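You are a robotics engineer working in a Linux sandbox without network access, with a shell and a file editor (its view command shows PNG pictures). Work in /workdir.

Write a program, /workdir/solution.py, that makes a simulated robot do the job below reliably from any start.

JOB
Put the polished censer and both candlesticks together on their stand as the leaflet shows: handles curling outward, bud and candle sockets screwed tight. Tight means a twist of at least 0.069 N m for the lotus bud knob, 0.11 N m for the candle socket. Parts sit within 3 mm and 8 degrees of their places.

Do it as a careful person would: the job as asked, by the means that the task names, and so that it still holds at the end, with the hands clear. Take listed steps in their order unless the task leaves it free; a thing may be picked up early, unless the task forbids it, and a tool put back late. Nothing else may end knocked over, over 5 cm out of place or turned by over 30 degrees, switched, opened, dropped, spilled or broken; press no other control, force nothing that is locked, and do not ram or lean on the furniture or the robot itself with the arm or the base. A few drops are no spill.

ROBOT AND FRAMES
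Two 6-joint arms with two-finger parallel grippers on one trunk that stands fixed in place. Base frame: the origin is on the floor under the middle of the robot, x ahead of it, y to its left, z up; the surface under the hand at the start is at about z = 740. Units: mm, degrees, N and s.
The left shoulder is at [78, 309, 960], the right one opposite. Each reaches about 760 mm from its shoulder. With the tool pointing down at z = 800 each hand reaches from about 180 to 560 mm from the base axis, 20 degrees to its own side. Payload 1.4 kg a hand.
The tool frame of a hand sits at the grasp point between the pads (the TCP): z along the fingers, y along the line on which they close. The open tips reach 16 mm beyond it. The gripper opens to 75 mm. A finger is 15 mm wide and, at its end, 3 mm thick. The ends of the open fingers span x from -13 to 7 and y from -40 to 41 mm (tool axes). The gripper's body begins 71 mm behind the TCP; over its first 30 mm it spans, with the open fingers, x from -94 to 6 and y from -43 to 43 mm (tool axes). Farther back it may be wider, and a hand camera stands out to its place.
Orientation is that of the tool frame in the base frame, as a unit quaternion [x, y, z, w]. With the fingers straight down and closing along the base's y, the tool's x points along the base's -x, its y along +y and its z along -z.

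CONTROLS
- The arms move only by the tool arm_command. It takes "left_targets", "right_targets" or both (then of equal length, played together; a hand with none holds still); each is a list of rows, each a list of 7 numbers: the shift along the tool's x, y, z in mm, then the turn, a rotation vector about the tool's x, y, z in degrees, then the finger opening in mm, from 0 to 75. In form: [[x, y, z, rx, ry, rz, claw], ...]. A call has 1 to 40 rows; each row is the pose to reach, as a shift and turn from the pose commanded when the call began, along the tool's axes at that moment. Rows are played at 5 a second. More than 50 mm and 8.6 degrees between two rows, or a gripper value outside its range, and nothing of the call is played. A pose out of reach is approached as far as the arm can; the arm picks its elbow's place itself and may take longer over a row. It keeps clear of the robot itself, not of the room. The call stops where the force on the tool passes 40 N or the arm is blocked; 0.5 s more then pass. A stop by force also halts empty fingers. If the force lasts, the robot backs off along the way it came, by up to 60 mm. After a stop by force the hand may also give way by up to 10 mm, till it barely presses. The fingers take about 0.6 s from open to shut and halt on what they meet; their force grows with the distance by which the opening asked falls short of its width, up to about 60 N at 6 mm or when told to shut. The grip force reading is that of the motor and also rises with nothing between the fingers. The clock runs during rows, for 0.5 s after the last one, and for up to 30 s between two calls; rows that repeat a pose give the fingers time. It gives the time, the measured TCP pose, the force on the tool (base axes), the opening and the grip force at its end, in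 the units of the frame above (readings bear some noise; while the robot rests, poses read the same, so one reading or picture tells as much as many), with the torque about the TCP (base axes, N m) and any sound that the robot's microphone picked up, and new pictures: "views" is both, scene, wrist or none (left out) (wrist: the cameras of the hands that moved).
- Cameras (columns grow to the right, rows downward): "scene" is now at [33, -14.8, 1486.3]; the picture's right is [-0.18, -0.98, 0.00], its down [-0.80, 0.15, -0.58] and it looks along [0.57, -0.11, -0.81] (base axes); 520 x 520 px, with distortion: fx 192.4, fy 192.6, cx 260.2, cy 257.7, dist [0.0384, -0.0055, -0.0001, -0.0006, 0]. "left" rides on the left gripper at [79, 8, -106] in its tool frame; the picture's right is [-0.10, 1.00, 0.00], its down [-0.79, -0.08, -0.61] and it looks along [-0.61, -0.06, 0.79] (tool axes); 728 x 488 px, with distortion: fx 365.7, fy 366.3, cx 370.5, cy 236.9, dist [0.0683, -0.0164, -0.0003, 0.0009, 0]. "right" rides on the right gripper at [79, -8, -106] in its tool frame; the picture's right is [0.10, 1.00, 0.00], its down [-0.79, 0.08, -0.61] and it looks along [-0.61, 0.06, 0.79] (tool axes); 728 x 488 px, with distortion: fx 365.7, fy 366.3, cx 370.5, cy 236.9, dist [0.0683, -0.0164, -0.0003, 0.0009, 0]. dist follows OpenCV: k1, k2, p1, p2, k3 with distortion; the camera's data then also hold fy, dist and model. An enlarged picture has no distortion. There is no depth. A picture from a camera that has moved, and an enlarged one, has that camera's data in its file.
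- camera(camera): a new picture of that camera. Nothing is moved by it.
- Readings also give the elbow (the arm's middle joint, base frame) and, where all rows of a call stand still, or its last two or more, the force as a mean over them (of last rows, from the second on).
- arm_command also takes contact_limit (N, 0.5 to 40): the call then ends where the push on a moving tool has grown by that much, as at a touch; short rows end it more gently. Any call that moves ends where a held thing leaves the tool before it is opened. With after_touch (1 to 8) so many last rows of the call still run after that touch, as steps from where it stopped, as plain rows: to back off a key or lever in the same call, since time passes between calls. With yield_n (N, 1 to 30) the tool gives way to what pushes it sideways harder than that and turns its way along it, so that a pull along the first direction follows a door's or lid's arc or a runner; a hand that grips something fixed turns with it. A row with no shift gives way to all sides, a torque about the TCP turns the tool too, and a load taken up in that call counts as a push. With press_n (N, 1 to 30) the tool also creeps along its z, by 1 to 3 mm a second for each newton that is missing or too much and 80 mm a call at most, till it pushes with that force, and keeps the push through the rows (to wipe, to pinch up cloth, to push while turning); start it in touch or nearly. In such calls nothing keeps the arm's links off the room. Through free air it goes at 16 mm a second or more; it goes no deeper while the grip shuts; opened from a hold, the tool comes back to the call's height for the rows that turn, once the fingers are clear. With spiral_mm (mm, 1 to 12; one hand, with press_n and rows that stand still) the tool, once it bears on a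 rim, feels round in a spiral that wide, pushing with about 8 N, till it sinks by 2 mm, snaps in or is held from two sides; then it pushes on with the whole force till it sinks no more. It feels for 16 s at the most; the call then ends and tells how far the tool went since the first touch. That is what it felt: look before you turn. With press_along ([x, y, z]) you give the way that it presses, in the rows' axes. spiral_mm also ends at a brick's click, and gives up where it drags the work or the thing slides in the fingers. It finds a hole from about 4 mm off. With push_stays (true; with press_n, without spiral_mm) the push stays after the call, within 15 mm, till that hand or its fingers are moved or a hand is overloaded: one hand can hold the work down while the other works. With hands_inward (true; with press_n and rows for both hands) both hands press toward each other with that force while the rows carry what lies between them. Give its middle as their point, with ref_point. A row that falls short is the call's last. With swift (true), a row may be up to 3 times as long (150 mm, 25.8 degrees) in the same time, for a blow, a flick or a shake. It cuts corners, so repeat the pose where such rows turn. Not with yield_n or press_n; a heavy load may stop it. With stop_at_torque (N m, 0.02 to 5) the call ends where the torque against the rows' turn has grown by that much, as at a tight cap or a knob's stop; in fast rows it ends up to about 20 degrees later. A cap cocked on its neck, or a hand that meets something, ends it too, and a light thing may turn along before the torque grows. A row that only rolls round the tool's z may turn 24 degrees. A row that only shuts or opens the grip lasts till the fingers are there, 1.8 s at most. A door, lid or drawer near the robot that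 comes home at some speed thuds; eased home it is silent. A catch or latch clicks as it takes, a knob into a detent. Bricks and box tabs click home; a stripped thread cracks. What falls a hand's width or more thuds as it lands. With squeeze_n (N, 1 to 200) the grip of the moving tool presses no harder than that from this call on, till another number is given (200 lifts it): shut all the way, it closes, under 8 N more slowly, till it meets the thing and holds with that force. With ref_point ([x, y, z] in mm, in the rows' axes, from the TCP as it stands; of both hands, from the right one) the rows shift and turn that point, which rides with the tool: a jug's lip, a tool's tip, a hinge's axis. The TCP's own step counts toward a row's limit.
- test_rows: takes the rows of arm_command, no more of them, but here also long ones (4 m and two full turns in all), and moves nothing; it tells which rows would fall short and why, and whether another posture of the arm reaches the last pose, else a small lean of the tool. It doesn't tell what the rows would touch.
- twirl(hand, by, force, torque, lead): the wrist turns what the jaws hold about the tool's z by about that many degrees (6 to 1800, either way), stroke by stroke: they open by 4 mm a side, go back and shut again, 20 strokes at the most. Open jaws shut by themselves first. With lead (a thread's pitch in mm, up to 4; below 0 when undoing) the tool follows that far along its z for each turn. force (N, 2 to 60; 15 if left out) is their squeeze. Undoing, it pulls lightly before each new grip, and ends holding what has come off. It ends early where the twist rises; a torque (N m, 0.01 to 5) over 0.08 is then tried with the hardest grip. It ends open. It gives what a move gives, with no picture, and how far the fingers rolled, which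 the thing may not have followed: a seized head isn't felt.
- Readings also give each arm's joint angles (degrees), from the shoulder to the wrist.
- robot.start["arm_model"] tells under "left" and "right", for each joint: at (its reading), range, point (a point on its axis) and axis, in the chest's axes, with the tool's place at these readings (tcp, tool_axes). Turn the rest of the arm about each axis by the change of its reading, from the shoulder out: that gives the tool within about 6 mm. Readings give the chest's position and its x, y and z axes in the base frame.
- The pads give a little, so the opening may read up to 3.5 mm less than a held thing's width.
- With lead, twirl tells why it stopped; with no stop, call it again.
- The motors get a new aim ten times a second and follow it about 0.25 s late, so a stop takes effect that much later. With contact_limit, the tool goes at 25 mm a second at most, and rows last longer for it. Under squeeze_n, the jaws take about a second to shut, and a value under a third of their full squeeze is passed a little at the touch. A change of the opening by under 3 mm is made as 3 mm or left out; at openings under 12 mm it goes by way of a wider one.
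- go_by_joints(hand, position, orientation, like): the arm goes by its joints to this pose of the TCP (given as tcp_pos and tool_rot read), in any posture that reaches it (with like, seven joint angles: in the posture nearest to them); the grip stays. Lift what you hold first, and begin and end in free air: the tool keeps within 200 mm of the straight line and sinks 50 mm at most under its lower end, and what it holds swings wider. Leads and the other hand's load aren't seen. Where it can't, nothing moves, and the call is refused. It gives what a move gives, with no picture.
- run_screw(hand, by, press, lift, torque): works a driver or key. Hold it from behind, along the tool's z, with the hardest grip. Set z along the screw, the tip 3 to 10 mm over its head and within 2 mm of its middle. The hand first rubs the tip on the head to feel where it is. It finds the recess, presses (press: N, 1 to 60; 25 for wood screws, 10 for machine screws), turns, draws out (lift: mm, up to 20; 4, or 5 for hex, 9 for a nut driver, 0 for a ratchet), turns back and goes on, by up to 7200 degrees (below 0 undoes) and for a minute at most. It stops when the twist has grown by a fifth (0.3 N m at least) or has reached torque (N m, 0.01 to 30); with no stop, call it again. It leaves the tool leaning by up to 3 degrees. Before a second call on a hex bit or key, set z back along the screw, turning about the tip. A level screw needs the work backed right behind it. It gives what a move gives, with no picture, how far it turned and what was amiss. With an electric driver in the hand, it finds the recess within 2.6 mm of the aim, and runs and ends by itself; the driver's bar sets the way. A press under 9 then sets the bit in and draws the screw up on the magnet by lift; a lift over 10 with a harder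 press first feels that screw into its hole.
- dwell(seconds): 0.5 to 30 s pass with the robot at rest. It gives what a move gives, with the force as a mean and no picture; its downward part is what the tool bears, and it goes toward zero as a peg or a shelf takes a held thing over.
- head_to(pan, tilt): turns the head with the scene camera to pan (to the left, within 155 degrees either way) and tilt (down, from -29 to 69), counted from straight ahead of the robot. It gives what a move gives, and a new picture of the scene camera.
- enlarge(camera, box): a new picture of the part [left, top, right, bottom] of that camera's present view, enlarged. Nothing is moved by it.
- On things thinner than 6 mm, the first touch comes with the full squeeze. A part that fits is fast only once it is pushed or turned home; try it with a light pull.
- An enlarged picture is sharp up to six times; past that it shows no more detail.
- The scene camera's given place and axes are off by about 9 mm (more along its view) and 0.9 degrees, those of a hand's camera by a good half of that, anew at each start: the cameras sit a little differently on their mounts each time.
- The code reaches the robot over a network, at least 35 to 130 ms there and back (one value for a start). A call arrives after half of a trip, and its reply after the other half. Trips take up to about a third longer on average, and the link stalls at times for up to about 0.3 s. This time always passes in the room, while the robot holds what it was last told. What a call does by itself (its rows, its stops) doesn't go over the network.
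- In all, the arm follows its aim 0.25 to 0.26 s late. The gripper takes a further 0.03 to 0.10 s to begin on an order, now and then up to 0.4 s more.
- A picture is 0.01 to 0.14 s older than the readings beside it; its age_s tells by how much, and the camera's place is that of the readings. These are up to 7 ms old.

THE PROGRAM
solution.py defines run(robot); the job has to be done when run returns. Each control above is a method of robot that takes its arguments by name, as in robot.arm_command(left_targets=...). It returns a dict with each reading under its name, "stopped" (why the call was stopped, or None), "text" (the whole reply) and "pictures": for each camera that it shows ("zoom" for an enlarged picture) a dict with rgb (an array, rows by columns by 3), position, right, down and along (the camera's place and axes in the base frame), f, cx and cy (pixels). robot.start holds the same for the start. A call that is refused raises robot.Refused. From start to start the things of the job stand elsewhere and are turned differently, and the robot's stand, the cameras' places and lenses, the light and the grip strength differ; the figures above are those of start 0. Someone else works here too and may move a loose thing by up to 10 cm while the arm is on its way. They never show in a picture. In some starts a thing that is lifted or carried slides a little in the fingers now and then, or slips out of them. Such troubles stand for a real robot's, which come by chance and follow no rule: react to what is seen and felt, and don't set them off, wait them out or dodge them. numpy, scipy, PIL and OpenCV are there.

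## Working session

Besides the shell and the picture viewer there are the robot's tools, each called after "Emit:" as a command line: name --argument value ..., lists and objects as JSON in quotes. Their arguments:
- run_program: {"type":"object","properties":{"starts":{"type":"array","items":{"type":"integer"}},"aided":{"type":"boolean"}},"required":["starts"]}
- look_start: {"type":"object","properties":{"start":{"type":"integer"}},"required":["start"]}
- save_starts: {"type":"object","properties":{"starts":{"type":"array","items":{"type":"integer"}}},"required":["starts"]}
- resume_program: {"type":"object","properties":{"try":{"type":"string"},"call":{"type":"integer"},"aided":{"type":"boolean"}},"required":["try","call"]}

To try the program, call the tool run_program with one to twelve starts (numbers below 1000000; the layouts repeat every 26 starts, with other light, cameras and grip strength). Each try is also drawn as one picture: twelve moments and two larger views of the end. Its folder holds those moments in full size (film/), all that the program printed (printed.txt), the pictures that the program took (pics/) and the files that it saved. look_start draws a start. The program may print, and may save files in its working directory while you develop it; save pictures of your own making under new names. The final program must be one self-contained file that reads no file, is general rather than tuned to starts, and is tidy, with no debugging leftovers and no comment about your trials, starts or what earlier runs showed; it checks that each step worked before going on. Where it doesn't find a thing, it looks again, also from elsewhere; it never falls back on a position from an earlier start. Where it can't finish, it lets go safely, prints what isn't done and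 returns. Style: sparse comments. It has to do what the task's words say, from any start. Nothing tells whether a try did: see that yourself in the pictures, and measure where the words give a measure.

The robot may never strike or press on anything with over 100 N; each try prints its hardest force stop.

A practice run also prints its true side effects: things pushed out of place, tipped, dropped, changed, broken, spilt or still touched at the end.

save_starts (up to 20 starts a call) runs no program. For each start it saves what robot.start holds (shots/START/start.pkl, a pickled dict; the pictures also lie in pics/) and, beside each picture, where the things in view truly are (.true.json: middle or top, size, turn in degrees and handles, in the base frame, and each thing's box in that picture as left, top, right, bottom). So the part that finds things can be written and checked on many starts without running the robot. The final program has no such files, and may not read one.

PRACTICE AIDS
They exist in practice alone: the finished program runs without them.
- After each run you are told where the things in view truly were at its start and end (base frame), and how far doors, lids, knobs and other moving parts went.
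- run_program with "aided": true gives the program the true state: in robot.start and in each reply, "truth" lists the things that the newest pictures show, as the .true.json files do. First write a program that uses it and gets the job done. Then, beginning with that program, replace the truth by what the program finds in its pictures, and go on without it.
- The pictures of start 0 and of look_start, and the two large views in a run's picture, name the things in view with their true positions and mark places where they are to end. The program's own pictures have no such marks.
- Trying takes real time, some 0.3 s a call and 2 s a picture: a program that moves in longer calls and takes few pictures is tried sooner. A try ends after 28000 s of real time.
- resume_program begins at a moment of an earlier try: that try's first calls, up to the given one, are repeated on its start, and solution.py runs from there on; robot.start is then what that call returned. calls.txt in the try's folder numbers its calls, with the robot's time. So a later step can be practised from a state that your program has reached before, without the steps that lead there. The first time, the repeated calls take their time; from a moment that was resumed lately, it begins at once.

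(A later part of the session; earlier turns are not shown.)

```bash
cd /workdir; cat src/c_vision.py
```

```text
# ---------------------------------------------------------------- pictures

def camera_pose(pic):
    return pose(pic['position'], Rotation.from_matrix(np.c_[pic['right'], pic['down'], pic['along']]))


def stitch(pics):
    """One picture out of enlargements that share their viewpoint."""
    f = min(p['f'] for p in pics)
    ends = np.array([(np.array([(0, 0), p['rgb'].shape[1::-1]]) - (p['cx'], p['cy'])) / p['f'] for p in pics])
    lo, hi = ends[:, 0].min(0), ends[:, 1].max(0)
    size, centre = tuple(int(v) for v in (hi - lo) * f), -lo * f
    total = 0
    for p in pics:
        k = f / p['f']
        ramps = [np.minimum(np.arange(n) + 1, n - np.arange(n)).clip(0, 30) for n in p['rgb'].shape[:2]]
        weight = np.minimum.outer(*ramps)[..., None] ** 2
        place = np.array([[k, 0, centre[0] - k * p['cx']], [0, k, centre[1] - k * p['cy']]])
        total = total + cv2.warpAffine(np.dstack([p['rgb'] * weight, weight]).astype(np.float32), place, size)
    rgb = (total[..., :3] / np.maximum(total[..., 3:], 1e-3)).round().astype(np.uint8)
    return dict(pics[0], rgb=rgb, f=f, cx=centre[0], cy=centre[1])


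class View:
    """A picture without distortion and the pose T of its camera."""

    def __init__(self, pic, T=None):
        self.rgb, self.f, self.c = pic['rgb'], pic['f'], np.array([pic['cx'], pic['cy']])
        if 'dist' in pic:
            K, plain = (np.array([[self.f, 0, self.c[0]], [0, fy, self.c[1]], [0, 0, 1]]) for fy in (pic['fy'], self.f))
            self.rgb = cv2.undistort(self.rgb, K, np.array(pic['dist']), None, plain)
        self.T = camera_pose(pic) if T is None else T
        self.size = np.array(self.rgb.shape[1::-1])
        self.valid = cv2.erode(self.rgb.any(2).astype(np.uint8), np.ones((9, 9)), borderValue=0) > 0
        self._levels, self._masks = {}, None

    def level(self, blur):
        if blur not in self._levels:
            self._levels[blur] = np.log(cv2.GaussianBlur(self.rgb.astype(np.float32), (0, 0), blur) + 25)
        return self._levels[blur]

    def mask(self, colour):
        if self._masks is None:
            L = np.log(cv2.GaussianBlur(self.rgb.astype(np.float32), (0, 0), 1) + 6)
            red, warm = L[..., 0] - L[..., 1], L[..., 1] - L[..., 2]
            blue = (red + warm < -.12) & (warm < 0)
            if blue.mean() > .05:
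                red = red - np.clip(np.median(red[blue]) + .15, -.08, .08)
                warm = warm - np.clip(np.median(warm[blue]) + .13, -.08, .08)
            brass = (warm > .28 + .8 * np.maximum(red, 0)) & (red > -.15)
            masks = dict(table=(red + warm < -.13) & (warm < 0), brass=brass, wood=(red > .17) & (warm < .1 + .9 * red))
            masks['paper'] = ~masks['table'] & ~masks['wood'] & (L[..., 1] > 4.3)
            self._masks = {k: cv2.morphologyEx(m.astype(np.uint8), cv2.MORPH_CLOSE, np.ones((3, 3)))
                           for k, m in masks.items()}
        return self._masks[colour]

    def local(self, X):
        return (X - self.T[:3, 3]) @ self.T[:3, :3]

    def project(self, X):
        X = self.local(X)
        return self.f * X[..., :2] / np.maximum(X[..., 2:], 1) + self.c

    def on_level(self, u, height):
        ray = self.T[:3, :3] @ np.r_[(u - self.c) / self.f, 1]
        return self.T[:3, 3] + ray * (height - self.T[2, 3]) / min(ray[2], -1e-3)

    def paint(self, image, body, origin=0, scale=1, value=1):
        for L in body.shape.solids:
            X = apply(body.T, L)
            if self.local(X)[..., 2].min() > 10:
                u = np.round(((self.project(X) - origin + .5) / scale - .5) * 16).astype(np.int32)
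                for j in range(len(L) - 1):
                    cv2.fillConvexPoly(image, cv2.convexHull(u[j:j + 2].reshape(-1, 2)), value, shift=4)
        return image


def read_at(image, u):
    u = u.astype(np.float32).reshape(len(u), -1, 2)
    return cv2.remap(image, u[..., 0], u[..., 1], cv2.INTER_LINEAR, borderMode=cv2.BORDER_REPLICATE)


# ---------------------------------------------------------------- fitting shapes to pictures

Outline = namedtuple('Outline', 'X u normal rim spacing')


def outline(view, body, blockers, most=400, border=0):
    """Points on the body's visible edges, with their pixels and outward normals in the picture."""
    shape, eye = body.shape, view.T[:3, 3]
    toward = (eye - body.T[:3, 3]) @ body.T[:3, :3] - shape.points
    a, b = (np.einsum('ij,ij->i', face, toward) > 0 for face in (shape.face_a, shape.face_b))
    k = np.flatnonzero((a != b) | (a & shape.sharp))
    X = apply(body.T, shape.points[k])
    u = view.project(X)
    keep = (view.local(X)[:, 2] > 20) & (u > -border).all(1) & (u < view.size - 1 + border).all(1)
    if not border:
        keep[keep] = view.valid[tuple(u[keep].astype(int).T[::-1])]
    stride = 1 + keep.sum() // (2 * most)
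    k, X = k[keep][::stride], X[keep][::stride]
    sight = unit(body.centre - eye)
    for other in blockers:
        off = other.centre - eye
        if len(k) and norm(np.cross(off, sight)) < other.shape.radius + shape.radius * 1.3:
            keep = ~other.shape.hides(other.T, X, eye)
            k, X = k[keep], X[keep]
    u, R = view.project(X), .1 * body.T[:3, :3].T
    along = view.project(X + shape.tangent[k] @ R) - u
    normal = unit(along[:, ::-1] * [1, -1])
    outward = view.project(X + (shape.face_a + shape.face_b)[k] @ R) - u
    normal *= np.where((outward * normal).sum(1) < 0, -1, 1)[:, None]
    keep = norm(along, axis=1) * view.local(X)[:, 2] / view.f > .025
    spacing = norm(along, axis=1) * 10 * shape.length[k] * stride
    return Outline(X[keep], u[keep], normal[keep], ((a != b) & shape.tinted)[k][keep], spacing[keep])


def edges(view, line, reach):
    """Offsets along each normal, and how much each looks like an edge."""
    step = max(1, round(reach / 16))
    d = np.arange(-np.ceil(reach / step) - 2, np.ceil(reach / step) + 3) * step
    aside = line.normal[:, ::-1] * [-1.5 * step, 1.5 * step]
    rays = [read_at(view.level(.8 * step), (line.u + s * aside)[:, None] + line.normal[:, None] * d[:, None])
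            for s in (-1, 0, 1)]
    mean = sum(rays) / 3
    slope = norm(mean[:, 2:] - mean[:, :-2], axis=2)
    a, b, c = slope[:, :-2], slope[:, 1:-1], slope[:, 2:]
    peak = (b > a) & (b >= c) & (b > .025)
    clean = np.maximum(b - .7 * norm(rays[2] - rays[0], axis=2)[:, 2:-2], 0) ** 2
    offset = d[2:-2] + peak * step * .5 * (a - c) / np.minimum(a - 2 * b + c, -1e-9)
    return offset, peak * clean / (clean + .06 ** 2)


def pixel_rates(view, line, about):
    X = view.local(line.X)
    g = np.c_[line.normal, -(line.normal * X[:, :2]).sum(1) / X[:, 2]] * view.f / X[:, 2:] @ view.T[:3, :3].T
    return np.c_[g, np.radians(np.cross(line.X - about, g))]


def fit(view, bodies, others=(), camera=None, reach=(12, 6, 3)):
    """Moves the free bodies, and the camera if it has a covariance, so that the outlines meet the edges."""
    free = [b for b in bodies if b.cov is not None]
    prior = block_diag(*[inv(c) for c in [np.eye(6) * 1e-9 if camera is None else camera] + [b.cov for b in free]])
    total, H = np.zeros(len(prior)), prior
    for px in reach:
        data = {}
        for body in bodies:
            body.score = body.seen = 0
            line = outline(view, body, [*bodies, *others])
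            if len(line.u) >= 8:
                J = np.zeros((len(line.u), len(prior)))
                J[:, :6] = -pixel_rates(view, line, view.T[:3, 3])
                for i, mover in enumerate(free, 1):
                    if mover in body.chain():
                        J[:, 6 * i:6 * i + 6] = pixel_rates(view, line, mover.T[:3, 3])
                data[body] = (*edges(view, line, px), J, np.minimum(line.spacing / 60, .1), line)
        if not data:
            break
        offset, strength, J, share = (np.concatenate([row[i] for row in data.values()]) for i in range(4))
        d = np.zeros(len(prior))
        for s in np.geomspace(px / 2, max(px / 6, .6), 8):
            miss = offset - (J @ d)[:, None]
            p = strength * np.exp(-.5 * (miss / s) ** 2)
            p *= share[:, None] / (p.sum(1, keepdims=True) + .15) / s ** 2
            H = (J.T * p.sum(1)) @ J + prior
            d = d + np.linalg.solve(H, J.T @ (p * miss).sum(1) - prior @ (total + d))
        total += d
        for body, (offset, strength, J, share, line) in data.items():
            hit = (strength * np.exp(-.5 * (offset - (J @ d)[:, None]) ** 2)).max(1)
            body.score, body.seen = np.average(hit, weights=line.spacing), line.spacing.sum()
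            body.contrast = body.score
            if body.shape.colour and line.rim.any():
                sides = read_at(view.mask(body.shape.colour), line.u[:, None] + line.normal[:, None] * [[-4], [4]])
                body.contrast = (sides[line.rim] @ [1., -1.]).mean()
        view.T = nudge(view.T, d[:6])
        pivots = {b: b.T[:3, 3] for b in free}
        for body in bodies:
            for mover in body.chain():
                if mover in pivots:
                    body.T = nudge(body.T, d[6:].reshape(-1, 6)[free.index(mover)], pivots[mover])
    return inv(H)


def search(view, bodies, others, cov, about, rng):
    """The common nudge of the bodies, within its covariance, that lays them best over their colours."""
    lines = {b: outline(view, b, [b, *others], 60, view.f * .2) for b in bodies}
    mean, scatter, info = np.zeros(6), 1.5 * cov, inv(cov)
    for n, blur in ((2500, 6), (800, 5), (500, 3), (400, 2), (400, 2)):
        blur *= view.f / 365
        d = rng.multivariate_normal(mean, scatter, n)
        R = Rotation.from_rotvec(d[:, 3:], degrees=True).as_matrix()
        soft = {c: cv2.GaussianBlur((view.mask(c) * view.valid).astype(np.float32), (0, 0), blur)
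                for c in {b.shape.colour for b in bodies}}
        score = -np.einsum('ni,ij,nj->n', d, info, d)
        for body, line in lines.items():
            if line.rim.any():
                u = view.project((line.X[line.rim] - about) @ R.transpose(0, 2, 1) + (about + d[:, :3])[:, None])
                step = line.normal[line.rim] * blur
                gain = read_at(soft[body.shape.colour], u - step) - read_at(soft[body.shape.colour], u + step)
                gain *= ((u > blur * 3) & (u < view.size - blur * 3)).all(2)
                score += gain @ line.spacing[line.rim] * 365 / view.f
        elite = d[np.argsort(-score)[:12]]
        mean, scatter = elite[0], (elite - elite[0]).T @ (elite - elite[0]) / 24 + scatter * .08
    return mean


# ---------------------------------------------------------------- finding things

def level_cov(lateral, turning):
    return spread([lateral, lateral, .001, .001, .001, turning])


def ways_to_rest(kind):
    upright = [0] if kind in ROUND else np.arange(0, 360 if kind == 'leaflet' else 180, 10)
    ways = [] if kind == 'handle' else [rz(upright)]
    ways += [rz([0] if kind in ROUND and tilt(T) > 170 else np.arange(0, 360, 20)) @ T for T in FALLEN.get(kind, ())]
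    return ways


def judge(view, thing, others, woods, blob):
    """Fits a guessed thing and rates it by its edges and by how well it covers its blob."""
    px = view.f / view.local(thing.centre)[2]
    thing.cov = level_cov(8, 12)
    fit(view, [thing], others, reach=np.array([.25, .1, 0, 0]) * px * min(thing.shape.radius, 60) + 3)
    stamp = view.paint(np.zeros_like(blob), thing) * view.valid
    for wood in woods:
        if wood.shape.hides(wood.T, apply(thing.T, thing.shape.rough), view.T[:3, 3]).mean() > .05:
            view.paint(stamp, wood, value=0)
    shared, own, whole = (cv2.countNonZero(m) for m in (stamp & blob, stamp, blob))
    thing.rating = .5 * thing.score + shared / max(own, 1) * (shared / whole) ** .7
    return thing


def propped(view, thing, others):
    """The best fit of a loose thing under the assumption that one of its sides lies on something."""
    corners, fits = apply(thing.T, thing.shape.corners), []
    reach = np.array([.15, .08, .04]) * view.f / view.local(thing.centre)[2] * min(thing.shape.radius, 60) + 2
    for way in rz(yaw(thing.T) + np.arange(0, 360, 45)):
        angle = min(1000 / np.ptp(corners @ way[:3, 1]), 20)
        body = Thing(thing.kind, nudge(thing.T, np.r_[0, 0, 0, angle * way[:3, 0]], thing.centre))
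        for slant, px in ((angle / 2, reach), (angle / 4, reach[1:]), (.001, reach[1:])):
            body.T, body.cov = resting(thing.kind, body.T, corners[:, 2].min()), spread([6, 6, .001, slant, slant, 4])
            fit(view, [body], others, reach=px)
        fits.append(body)
    return max(fits, key=lambda b: b.score)


def guesses(view, kind, spot, votes, floor):
    """The placings of a kind of thing near a pixel that gather the most votes."""
    shape = SHAPES[kind]
    spot = view.on_level(spot, floor + min(shape.mid[2], 25))
    px = view.f / view.local(spot)[2]
    scale = max(1, round(px * shape.radius / 22))
    half = int(px * shape.radius / scale * 1.15) + 2
    corner = np.round(view.project(spot)) - 2 * half * scale
    place = np.array([[1, 0, -corner[0]], [0, 1, -corner[1]]])
    window = cv2.resize(cv2.warpAffine(votes, place, (4 * half * scale,) * 2), (4 * half,) * 2,
                        interpolation=cv2.INTER_AREA)
    for way in ways_to_rest(kind):
        found = []
        for R in way:
            thing = Thing(kind, resting(kind, R @ shift(*-shape.mid), floor))
            thing.T = shift(*(view.on_level(view.project(spot), thing.centre[2]) - thing.centre)) @ thing.T
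            stamp = view.paint(np.zeros((2 * half,) * 2, np.float32), thing, corner + half * scale, scale)
            _, gain, _, at = cv2.minMaxLoc(cv2.matchTemplate(window, stamp, cv2.TM_CCORR))
            u = view.project(thing.centre) + (np.array(at) - half) * scale
            thing.T = shift(*(view.on_level(u, thing.centre[2]) - thing.centre)) @ thing.T
            found.append((gain * scale ** 2, thing))
        yield from sorted(found, key=lambda pair: -pair[0])[:4]


def find(view, known, others=()):
    """Things that the picture shows and that are missing from the known ones."""
    blue = cv2.morphologyEx(view.mask('table'), cv2.MORPH_OPEN, np.ones((15, 15)))
    if not blue.any():
        return []
    top = cv2.fillConvexPoly(np.zeros_like(blue), cv2.convexHull(cv2.findNonZero(blue)), 1)
    have = list(known)
    for colour in 'paper', 'wood':
        have += lying_about(view, have, others, colour, top, bool(known) and colour == 'wood')
    for least in .62, .62:
        have += seated(view, have, others, least)
        have += lying_about(view, have, others, 'brass', top, bool(known))
    have += seated(view, have, others, .42)
    return have[len(known):]


def floor_at(X, woods, border=0):
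    """The height of the table, or of the wooden thing that stands on it, under a point."""
    return TABLE + max([w.shape.hi[2] for w in woods if (abs(apply(inv(w.T), X)) < w.shape.hi + border)[:2].all()] + [0])


def lying_about(view, known, others, colour, region, maybe_aslant):
    """Missing things of one colour that lie loose within a region of the picture."""
    slots = [k for k in (NEEDED - Counter(t.kind for t in known)).elements() if SHAPES[k].colour == colour]
    if not slots:
        return []
    woods = [t for t in known if t.shape.colour == 'wood' and colour == 'brass']
    taken = np.zeros_like(region)
    for body in [*others] + [t for t in known if t.shape.colour in (colour, 'paper')]:
        view.paint(taken, body)
    free = region * view.valid * (1 - cv2.dilate(taken, np.ones((7, 7))))
    mask = view.mask(colour) * free
    against = (free * (1. - mask) * np.where(view.mask('table'), 1, .2)).astype(np.float32)
    mask = cv2.morphologyEx(cv2.morphologyEx(mask, cv2.MORPH_OPEN, np.ones((4, 4))), cv2.MORPH_CLOSE, np.ones((7, 7)))
    n, labels, stats, spots = cv2.connectedComponentsWithStats(mask)
    rows, found = [], []
    for i in range(1, n):
        area, px = stats[i, 4], view.f / view.local(view.on_level(spots[i], TABLE))[2]
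        if area > {'brass': 150, 'wood': 2000, 'paper': 8000}[colour] * px ** 2:
            blob = (labels == i).astype(np.uint8)
            floors = {TABLE, floor_at(view.on_level(spots[i], TABLE + 35), woods, 25)}
            options = [(gain, t) for kind, floor in product(set(slots), floors)
                       for gain, t in guesses(view, kind, spots[i], blob - against, floor)
                       if floor in (floor_at(t.centre, woods, -4), floor_at(t.centre, woods, 6))]
            least = max([.6 * gain for gain, _ in options] + [.2 * area])
            rated = [judge(view, t, [*known, *others], woods, blob) for gain, t in options if gain > least]
            rows.append({t.kind: t for t in sorted(rated, key=lambda t: t.rating)})
            if maybe_aslant and all(t.score < .65 or t.rating < 1 for t in rated):
                for level in list(rows[-1].values()):
                    aslant = judge(view, propped(view, level, [*known, *others]), [*known, *others], woods, blob)
                    note('aslant', level.kind, level.score, level.rating, aslant.score, aslant.rating, tilt(level.T), tilt(aslant.T), (aslant.centre - level.centre)[2])
                    if aslant.score > level.score + .12 and (aslant.centre - level.centre)[2] > 3:
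                        aslant.rating -= .05
                        rows[-1][level.kind] = aslant
    worth = np.array([[max(row[k].rating - .75, 0) ** 2 if k in row else 0 for k in slots] for row in rows])
    for i, j in zip(*linear_sum_assignment(worth, maximize=True)) if rows else ():
        if worth[i, j] and not any(overlap(rows[i][slots[j]], t) for t in known + found if t.kind != 'leaflet'):
            found.append(rows[i][slots[j]])
    return found


def overlap(a, b):
    if norm(a.centre - b.centre) > a.shape.radius + b.shape.radius:
        return False
    inside = [apply(inv(q.T) @ p.T, p.shape.rough) for p, q in ((a, b), (b, a))]
    return any(((X > q.shape.lo + 1) & (X < q.shape.hi - 1)).all(1).mean() > .25 for X, q in zip(inside, (b, a)))


def seated(view, known, others, least):
    """Missing parts that the picture shows on their seats, or in the block."""
    have = list(known)
    for kind in STEPS:
        for _ in range(NEEDED[kind] - sum(t.kind == kind for t in have)):
            options = []
            for seat in handle_stations(have) if kind == 'handle' else open_seats(have, kind):
                for height in ((0, 4) if kind in SCREWED else (0,)) if not occupant(have, seat) else ():
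                    thing = Thing(kind, seat.pose)
                    thing.sit(seat.base, seat.T @ shift(z=height))
                    thing.cov = level_cov(1, 2)
                    fit(view, [thing], [*have, *others], reach=(4, 3))
                    thing.rating = (thing.score + .5 * thing.contrast) * (thing.seen > 60)
                    options.append(thing)
            best = max(options, key=lambda t: t.rating, default=None)
            if best and best.rating > (least if kind in SCREWED else max(least, .55)):
                have.append(best)
    return have[len(known):]
```

```bash
cd /workdir; cat src/d_arm.py
```

```text
# ---------------------------------------------------------------- arms

# Joints: azimuth, shoulder, elbow, wrist pitch, wrist yaw, roll.
LO, HI = np.array([-148, -88, 2, -88, -88, -118]), np.array([148, 118, 175, 88, 88, 118])
STIFFNESS = np.radians([80, 80, 80, 10, 10, 10])
# Friction as degrees of lag: without load, and for each N m that the joint bears.
FRICTION, LOAD_FRICTION = np.array([.55, .28, .2, .53, .7, .62]), np.array([0, .154, .137, .38, .73, .7])
BACKLASH = .19
MASS = dict(stand=.5, plinth=.2, bowl=.26, lid=.08, bud=.02, handle=.02, foot=.155, stem=.06, dish=.05, socket=.03)
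UPPER, FORE, KINK, WRIST = 264, 252.25, 13.76, 74
TCP, PAD = shift(44, 0, 166.3), np.array([-2.5, 0, 9])
ROOT = {hand: shift(60, 300 * side, 960) for hand, side in SIDE.items()}
WANDER = np.array([.7, .7, .7, .2, .2, .2])
GIRTH = np.array([95, 95, 90, 90, 90, 100, 100, 75, 75])


def fk(hand, q):
    q = np.moveaxis(q, -1, 0)
    arm = ROOT[hand] @ rz(q[0]) @ shift(20) @ ry(q[1]) @ shift(z=UPPER) @ ry(q[2] - KINK) @ shift(z=FORE)
    return arm @ ry(q[3] + KINK) @ shift(z=WRIST) @ rx(q[4]) @ rz(q[5]) @ TCP


def ik(hand, T):
    """Joint angles for tool poses; NaN where they are out of reach."""
    T = inv(ROOT[hand]) @ T @ inv(TCP)
    x, y, z = np.moveaxis(T[..., :3, 3], -1, 0)
    azimuth = np.arctan2(y, x)
    M = rz(-np.degrees(azimuth)) @ T
    pitch = np.arctan2(M[..., 0, 2], M[..., 2, 2]) % (2 * np.pi)
    r, z = np.hypot(x, y) - 20 - WRIST * np.sin(pitch), z - WRIST * np.cos(pitch)
    c = (r * r + z * z - UPPER ** 2 - FORE ** 2) / (2 * UPPER * FORE)
    bend = np.arccos(np.where(abs(c) < 1, c, np.nan))
    shoulder = np.arctan2(r, z) - np.arctan2(FORE * np.sin(bend), UPPER + FORE * c)
    elbow = bend + np.radians(KINK)
    return np.degrees(np.stack([azimuth, shoulder, elbow, pitch - shoulder - elbow,
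                                -np.arcsin(M[..., 1, 2].clip(-1, 1)), np.arctan2(M[..., 1, 0], M[..., 1, 1])], -1))


def skeleton(hand, q):
    """The centres of balls, as wide as GIRTH, that cover the arm and the hand."""
    T, q = fk(hand, q), np.moveaxis(q, -1, 0)
    fore = ROOT[hand] @ rz(q[0]) @ shift(20) @ ry(q[1]) @ shift(z=UPPER)
    return np.concatenate([apply(fore, np.array([(0, 0, -UPPER / 2)])),
                           apply(fore @ ry(q[2] - KINK), np.linspace(0, (0, 0, FORE), 4)),
                           apply(T, np.array([(-44, 0, -166), (-44, 0, -90), (0, 0, 0), (70, 0, -106)]))], -2)


def margin(q):
    return np.nan_to_num(np.minimum(q - LO, HI - q).min(-1), nan=-99)


def rates(function, x):
    """Derivatives of a pose, as nudges."""
    return between(function(x), np.array([function(x + d) for d in np.eye(len(x)) * .01])).T * 100


class Arm:
    """One arm with its friction, its sag and what the pictures have shown about its errors."""

    def __init__(self, robot, hand):
        self.robot, self.hand, self.side = robot, hand, SIDE[hand]
        self.read(robot.start)
        self.aim, self.opening = self.q, 75
        self.held = self.grip = self.gripped = None
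        axes = np.array([[-.0995 * self.side, .995, 0], [-.79, -.079 * self.side, -.608], [-.605, -.0605 * self.side, .794]])
        self.mount = pose([79, 8 * self.side, -106], Rotation.from_matrix(axes.T))
        # Offsets of the joints, of the arm's root and, for the present posture only, of the tool.
        self.errors, self.learnt_at = np.zeros(18), self.q
        self.cov = np.diag(np.r_[1.5, 1, 1, 4, 3, 3, 20, 14, 7, .6, .8, .8, WANDER] ** 2)

    def read(self, reply):
        a, s = reply[f'{self.hand}_joint angles'], -self.side
        q = np.array([s * a[0], a[1], a[3], a[4], s * (a[5] - 90), s * a[6]])
        J = rates(lambda x: fk(self.hand, x), q)[:3]
        miss = reply[f'{self.hand}_tcp_pos'] - fk(self.hand, q)[:3, 3]
        self.q = q + J.T @ np.linalg.solve(J @ J.T + 2 * np.eye(3), miss)
        self.gap, self.reply = reply[f'{self.hand}_finger_gap'], reply

    def moved(self, reply, aims):
        """Reads the reply to a move. The azimuth's motor follows small commands through its gear's play; the arm does not."""
        azimuth = self.q[0]
        self.read(reply)
        if abs(aims[:, 0] - azimuth).max() > .45:
            azimuth = self.q[0] - .9 * BACKLASH * np.tanh(4 * (aims[-1, 0] - self.q[0]))
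        self.q[0], self.aim = np.clip(azimuth, self.q[0] - BACKLASH, self.q[0] + BACKLASH), aims[-1]

    def true(self, q, errors=None):
        e = self.errors if errors is None else errors
        root = nudge(np.eye(4), e[6:12], ROOT[self.hand][:3, 3])
        return root @ fk(self.hand, q + e[:6]) @ nudge(np.eye(4), e[12:])

    def solve(self, T):
        e = self.errors
        root = nudge(np.eye(4), e[6:12], ROOT[self.hand][:3, 3])
        return ik(self.hand, inv(root) @ T @ inv(nudge(np.eye(4), e[12:]))) - e[:6]

    @property
    def tool(self):
        return self.true(self.q)

    def bodies(self):
        """The hand and what it holds."""
        T = self.tool
        hand = [Body(PALM_SHAPE, T)] + [Body(S, T @ shift(y=s * self.gap / 2)) for s, S in FINGER_SHAPES.items()]
        if self.held:
            self.held.T = T @ self.grip
            hand.append(self.held)
        return hand

    def camera(self):
        """The expected pose of the hand's camera, and its covariance."""
        kept = np.r_[np.ones(12), np.full(6, np.exp(-norm(self.q - self.learnt_at) / 25))]
        self.cov = self.cov * np.outer(kept, kept) + np.diag((1 - (kept * .98) ** 2) * np.r_[np.zeros(12), WANDER] ** 2)
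        self.errors, self.learnt_at = self.errors * kept, self.q
        self.H = rates(lambda e: self.true(self.q, e) @ self.mount, self.errors)
        return self.tool @ self.mount, self.H @ self.cov @ self.H.T

    def learn(self, T, cov):
        """Takes over the camera's pose and covariance from a fit."""
        expected = self.H @ self.cov @ self.H.T
        gain = self.cov @ self.H.T @ inv(expected)
        for _ in range(3):
            self.errors = self.errors + gain @ between(self.tool @ self.mount, T)
        self.cov = self.cov - gain @ (expected - cov) @ gain.T

    def fit_mount(self, picture):
        """Finds the camera's place on the hand from the outline of the open fingers."""
        view, found = View(picture), []
        fingers = [Body(Shape([finger_loft(s, self.gap)[1:]], None, step=.8, cell=1, crease=180), np.eye(4))
                   for s in (1, -1)]
        root = Body(Shape([slab([(55, 100, -110), (55, 100, -40)], -42)], None, step=20, cell=1), np.eye(4))
        for x, y in product((-7, 0, 7), repeat=2):
            view.T = self.mount @ shift(x, y)
            fit(view, fingers, [root], spread([4.5] * 3 + [.3] * 3), np.array([18, 10, 6, 4, 2.5, 2]) * view.f / 365)
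            found.append((min(f.score for f in fingers), view.T))
        score, T = max(found, key=lambda pair: pair[0])
        if score > .5:
            self.mount = T
        return score > .5

    def drag(self, q):
        """By how much a command has to allow for weight, and for friction."""
        near = np.asarray(q)[..., None, :] + np.vstack([np.zeros(6), np.eye(6) * .1])
        T, upper, fore = fk(self.hand, near), np.radians(near[..., 1]), np.radians(near[..., 1] + near[..., 2] - KINK)
        own = T[..., 2, :] @ (-44, 0, -110, 1) + 391 * np.cos(upper) + 128 * np.cos(fore)
        load = own * 0
        if self.held:
            load = MASS[self.held.kind] * T[..., 2, :] @ self.grip @ (0, 0, min(self.held.shape.mid[2], 28), 1)
        own, load = ((e[..., 1:] - e[..., :1]) * .00981 / np.radians(.1) for e in (own, load))
        return (.035 * own + load) / STIFFNESS, FRICTION + LOAD_FRICTION * abs(own + load)

    def sync(self):
        """Makes the present pose the commanded one."""
        q, s = (self.q + self.drag(self.q)[0]).clip(LO + 1, HI - 1), -self.side
        T = fk(self.hand, q)
        with suppress(self.robot.Refused):
            self.moved(self.robot.go_by_joints(
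                hand=self.hand, position=T[:3, 3].tolist(), orientation=Rotation.from_matrix(T[:3, :3]).as_quat().tolist(),
                like=[float(v) for v in (s * q[0], q[1], 0, q[2], q[3], 90 + s * q[4], s * q[5])]), q[None])

    def play(self, aims, swift=False):
        """Commands these joint angles, one row each."""
        aims = np.array([self.aim, *aims]).clip(LO + .5, HI - .5)
        if np.isnan(aims).any():
            raise Trouble(f'the {self.hand} arm cannot reach that far')
        step = between(fk(self.hand, aims[:-1]), fk(self.hand, aims[1:])) / (3 if swift else 1)
        n = np.ceil(np.maximum(norm(step[:, :3], axis=1) / 44, norm(step[:, 3:], axis=1) / 8.2) + 1e-9).astype(int)
        aims = np.concatenate([np.linspace(a, b, k + 1)[1:] for a, b, k in zip(aims, aims[1:], n)])
        for i in range(0, len(aims), 40):
            D = inv(fk(self.hand, self.aim)) @ fk(self.hand, aims[i:i + 40])
            rows = np.c_[between(np.eye(4), D), np.full(len(D), self.opening)]
            self.moved(self.robot.arm_command(**{f'{self.hand}_targets': rows.tolist()}, swift=swift), aims[i:i + 40])
            if why := self.reply['stopped'] or 'out of reach' in self.reply['text'] and 'fell short':
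                self.aim = self.q
                raise Trouble(f'the {self.hand} arm {why}')

    def follow(self, path, push=0, swift=False):
        """Goes through joint angles, leading each joint by its friction; push is a downward force on the pads."""
        lead, aims = np.zeros(6), []
        steps, pushes = np.diff([self.q, *path], axis=0), np.broadcast_to(push, len(path))
        for q, step, force, sag, friction in zip(path, steps, pushes, *self.drag(path)):
            lead = (lead + 6 * step).clip(-friction, friction)
            aims.append(q + lead + sag + (force * self.pushing(q) if force else 0))
        self.play(aims, swift)
        if abs(self.q - path[-1]).max() > 8:
            raise Trouble(f'the {self.hand} arm did not get to its goal')

    def pushing(self, q):
        """How far the commands have to lie beyond the joints for each newton of downward push."""
        return -np.degrees(rates(lambda x: self.true(x) @ shift(*PAD), q)[2]) / 1000 / STIFFNESS

    def rest(self, rows):
        self.play([self.q + self.drag(self.q)[0]] * rows)

    def solve_by(self, joints, T, offset):
        """Joint angles that bring a frame on the tool to T, its place before all, by these joints alone."""
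        q, weight = self.q.copy(), np.array([10, 10, 10, 1, 1, 1])
        for _ in range(3):
            J = rates(lambda x: self.true(x) @ offset, q)[:, joints] * weight[:, None]
            q[joints] += np.linalg.lstsq(J, between(self.true(q) @ offset, T) * weight, rcond=None)[0]
        return q

    def line_up(self, T, offset, tolerance, twist=2):
        """Sets the arm so that the shoulder alone will take a frame on the tool to T.

        Shoulder and elbow make no fine steps; the other joints do, by short pulses past their friction.
        """
        boost, way = np.zeros(6), np.zeros(6)
        for attempt in range(14):
            q = self.solve_by([0, 1, 3, 4, 5], T, offset)
            coarse = (abs(q - self.q) > [.25, 9, 9, 9, 9, twist]) & (attempt < 5)
            if not coarse.any():
                q = self.solve_by([1, 3, 4], T, offset)
            miss = (q - self.q) * [1, 0, 0, 1, 1, 1]
            wide = abs(miss) * norm(rates(lambda x: self.true(x) @ offset, q)[:3], axis=0)
            if not coarse.any() and norm(wide) < tolerance * max(1, attempt / 7):
                return True
            moving = coarse | ((wide > .6 * tolerance) & [False, False, False, True, True, False])
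            boost = np.where(np.sign(miss) == way, boost, -.12)
            before, way, (sag, friction) = self.q, np.sign(miss), self.drag(self.q)
            pulse = moving * (miss + way * (friction + boost))
            self.play([before + sag + pulse] * 2 + [before + sag + moving * miss])
            boost += moving * (.1 + .4 * abs(miss)).clip(0, .25) * ((self.q - before) * way < .4 * abs(miss))
        return False

    def lower(self, T, offset, pushes=2):
        """Lowers a frame on the tool to the height of T by the shoulder; returns how far it stays above."""
        down = np.eye(6)[1]
        rate = -rates(lambda x: self.true(x) @ offset, self.q)[2, 1]

        def above():
            return (self.tool @ offset - T)[2, 3]

        self.follow(self.q + np.outer([.4, .7, .9, 1, 1], down) * above() / rate)
        for _ in range(pushes):
            if above() > 1:
                self.play([self.aim + down * min(above() / rate, .35)] * 2)
        return above()

    def fingers(self, opening, rows=4):
        self.opening = float(np.clip(opening, 0, 75))
        self.rest(rows)
```

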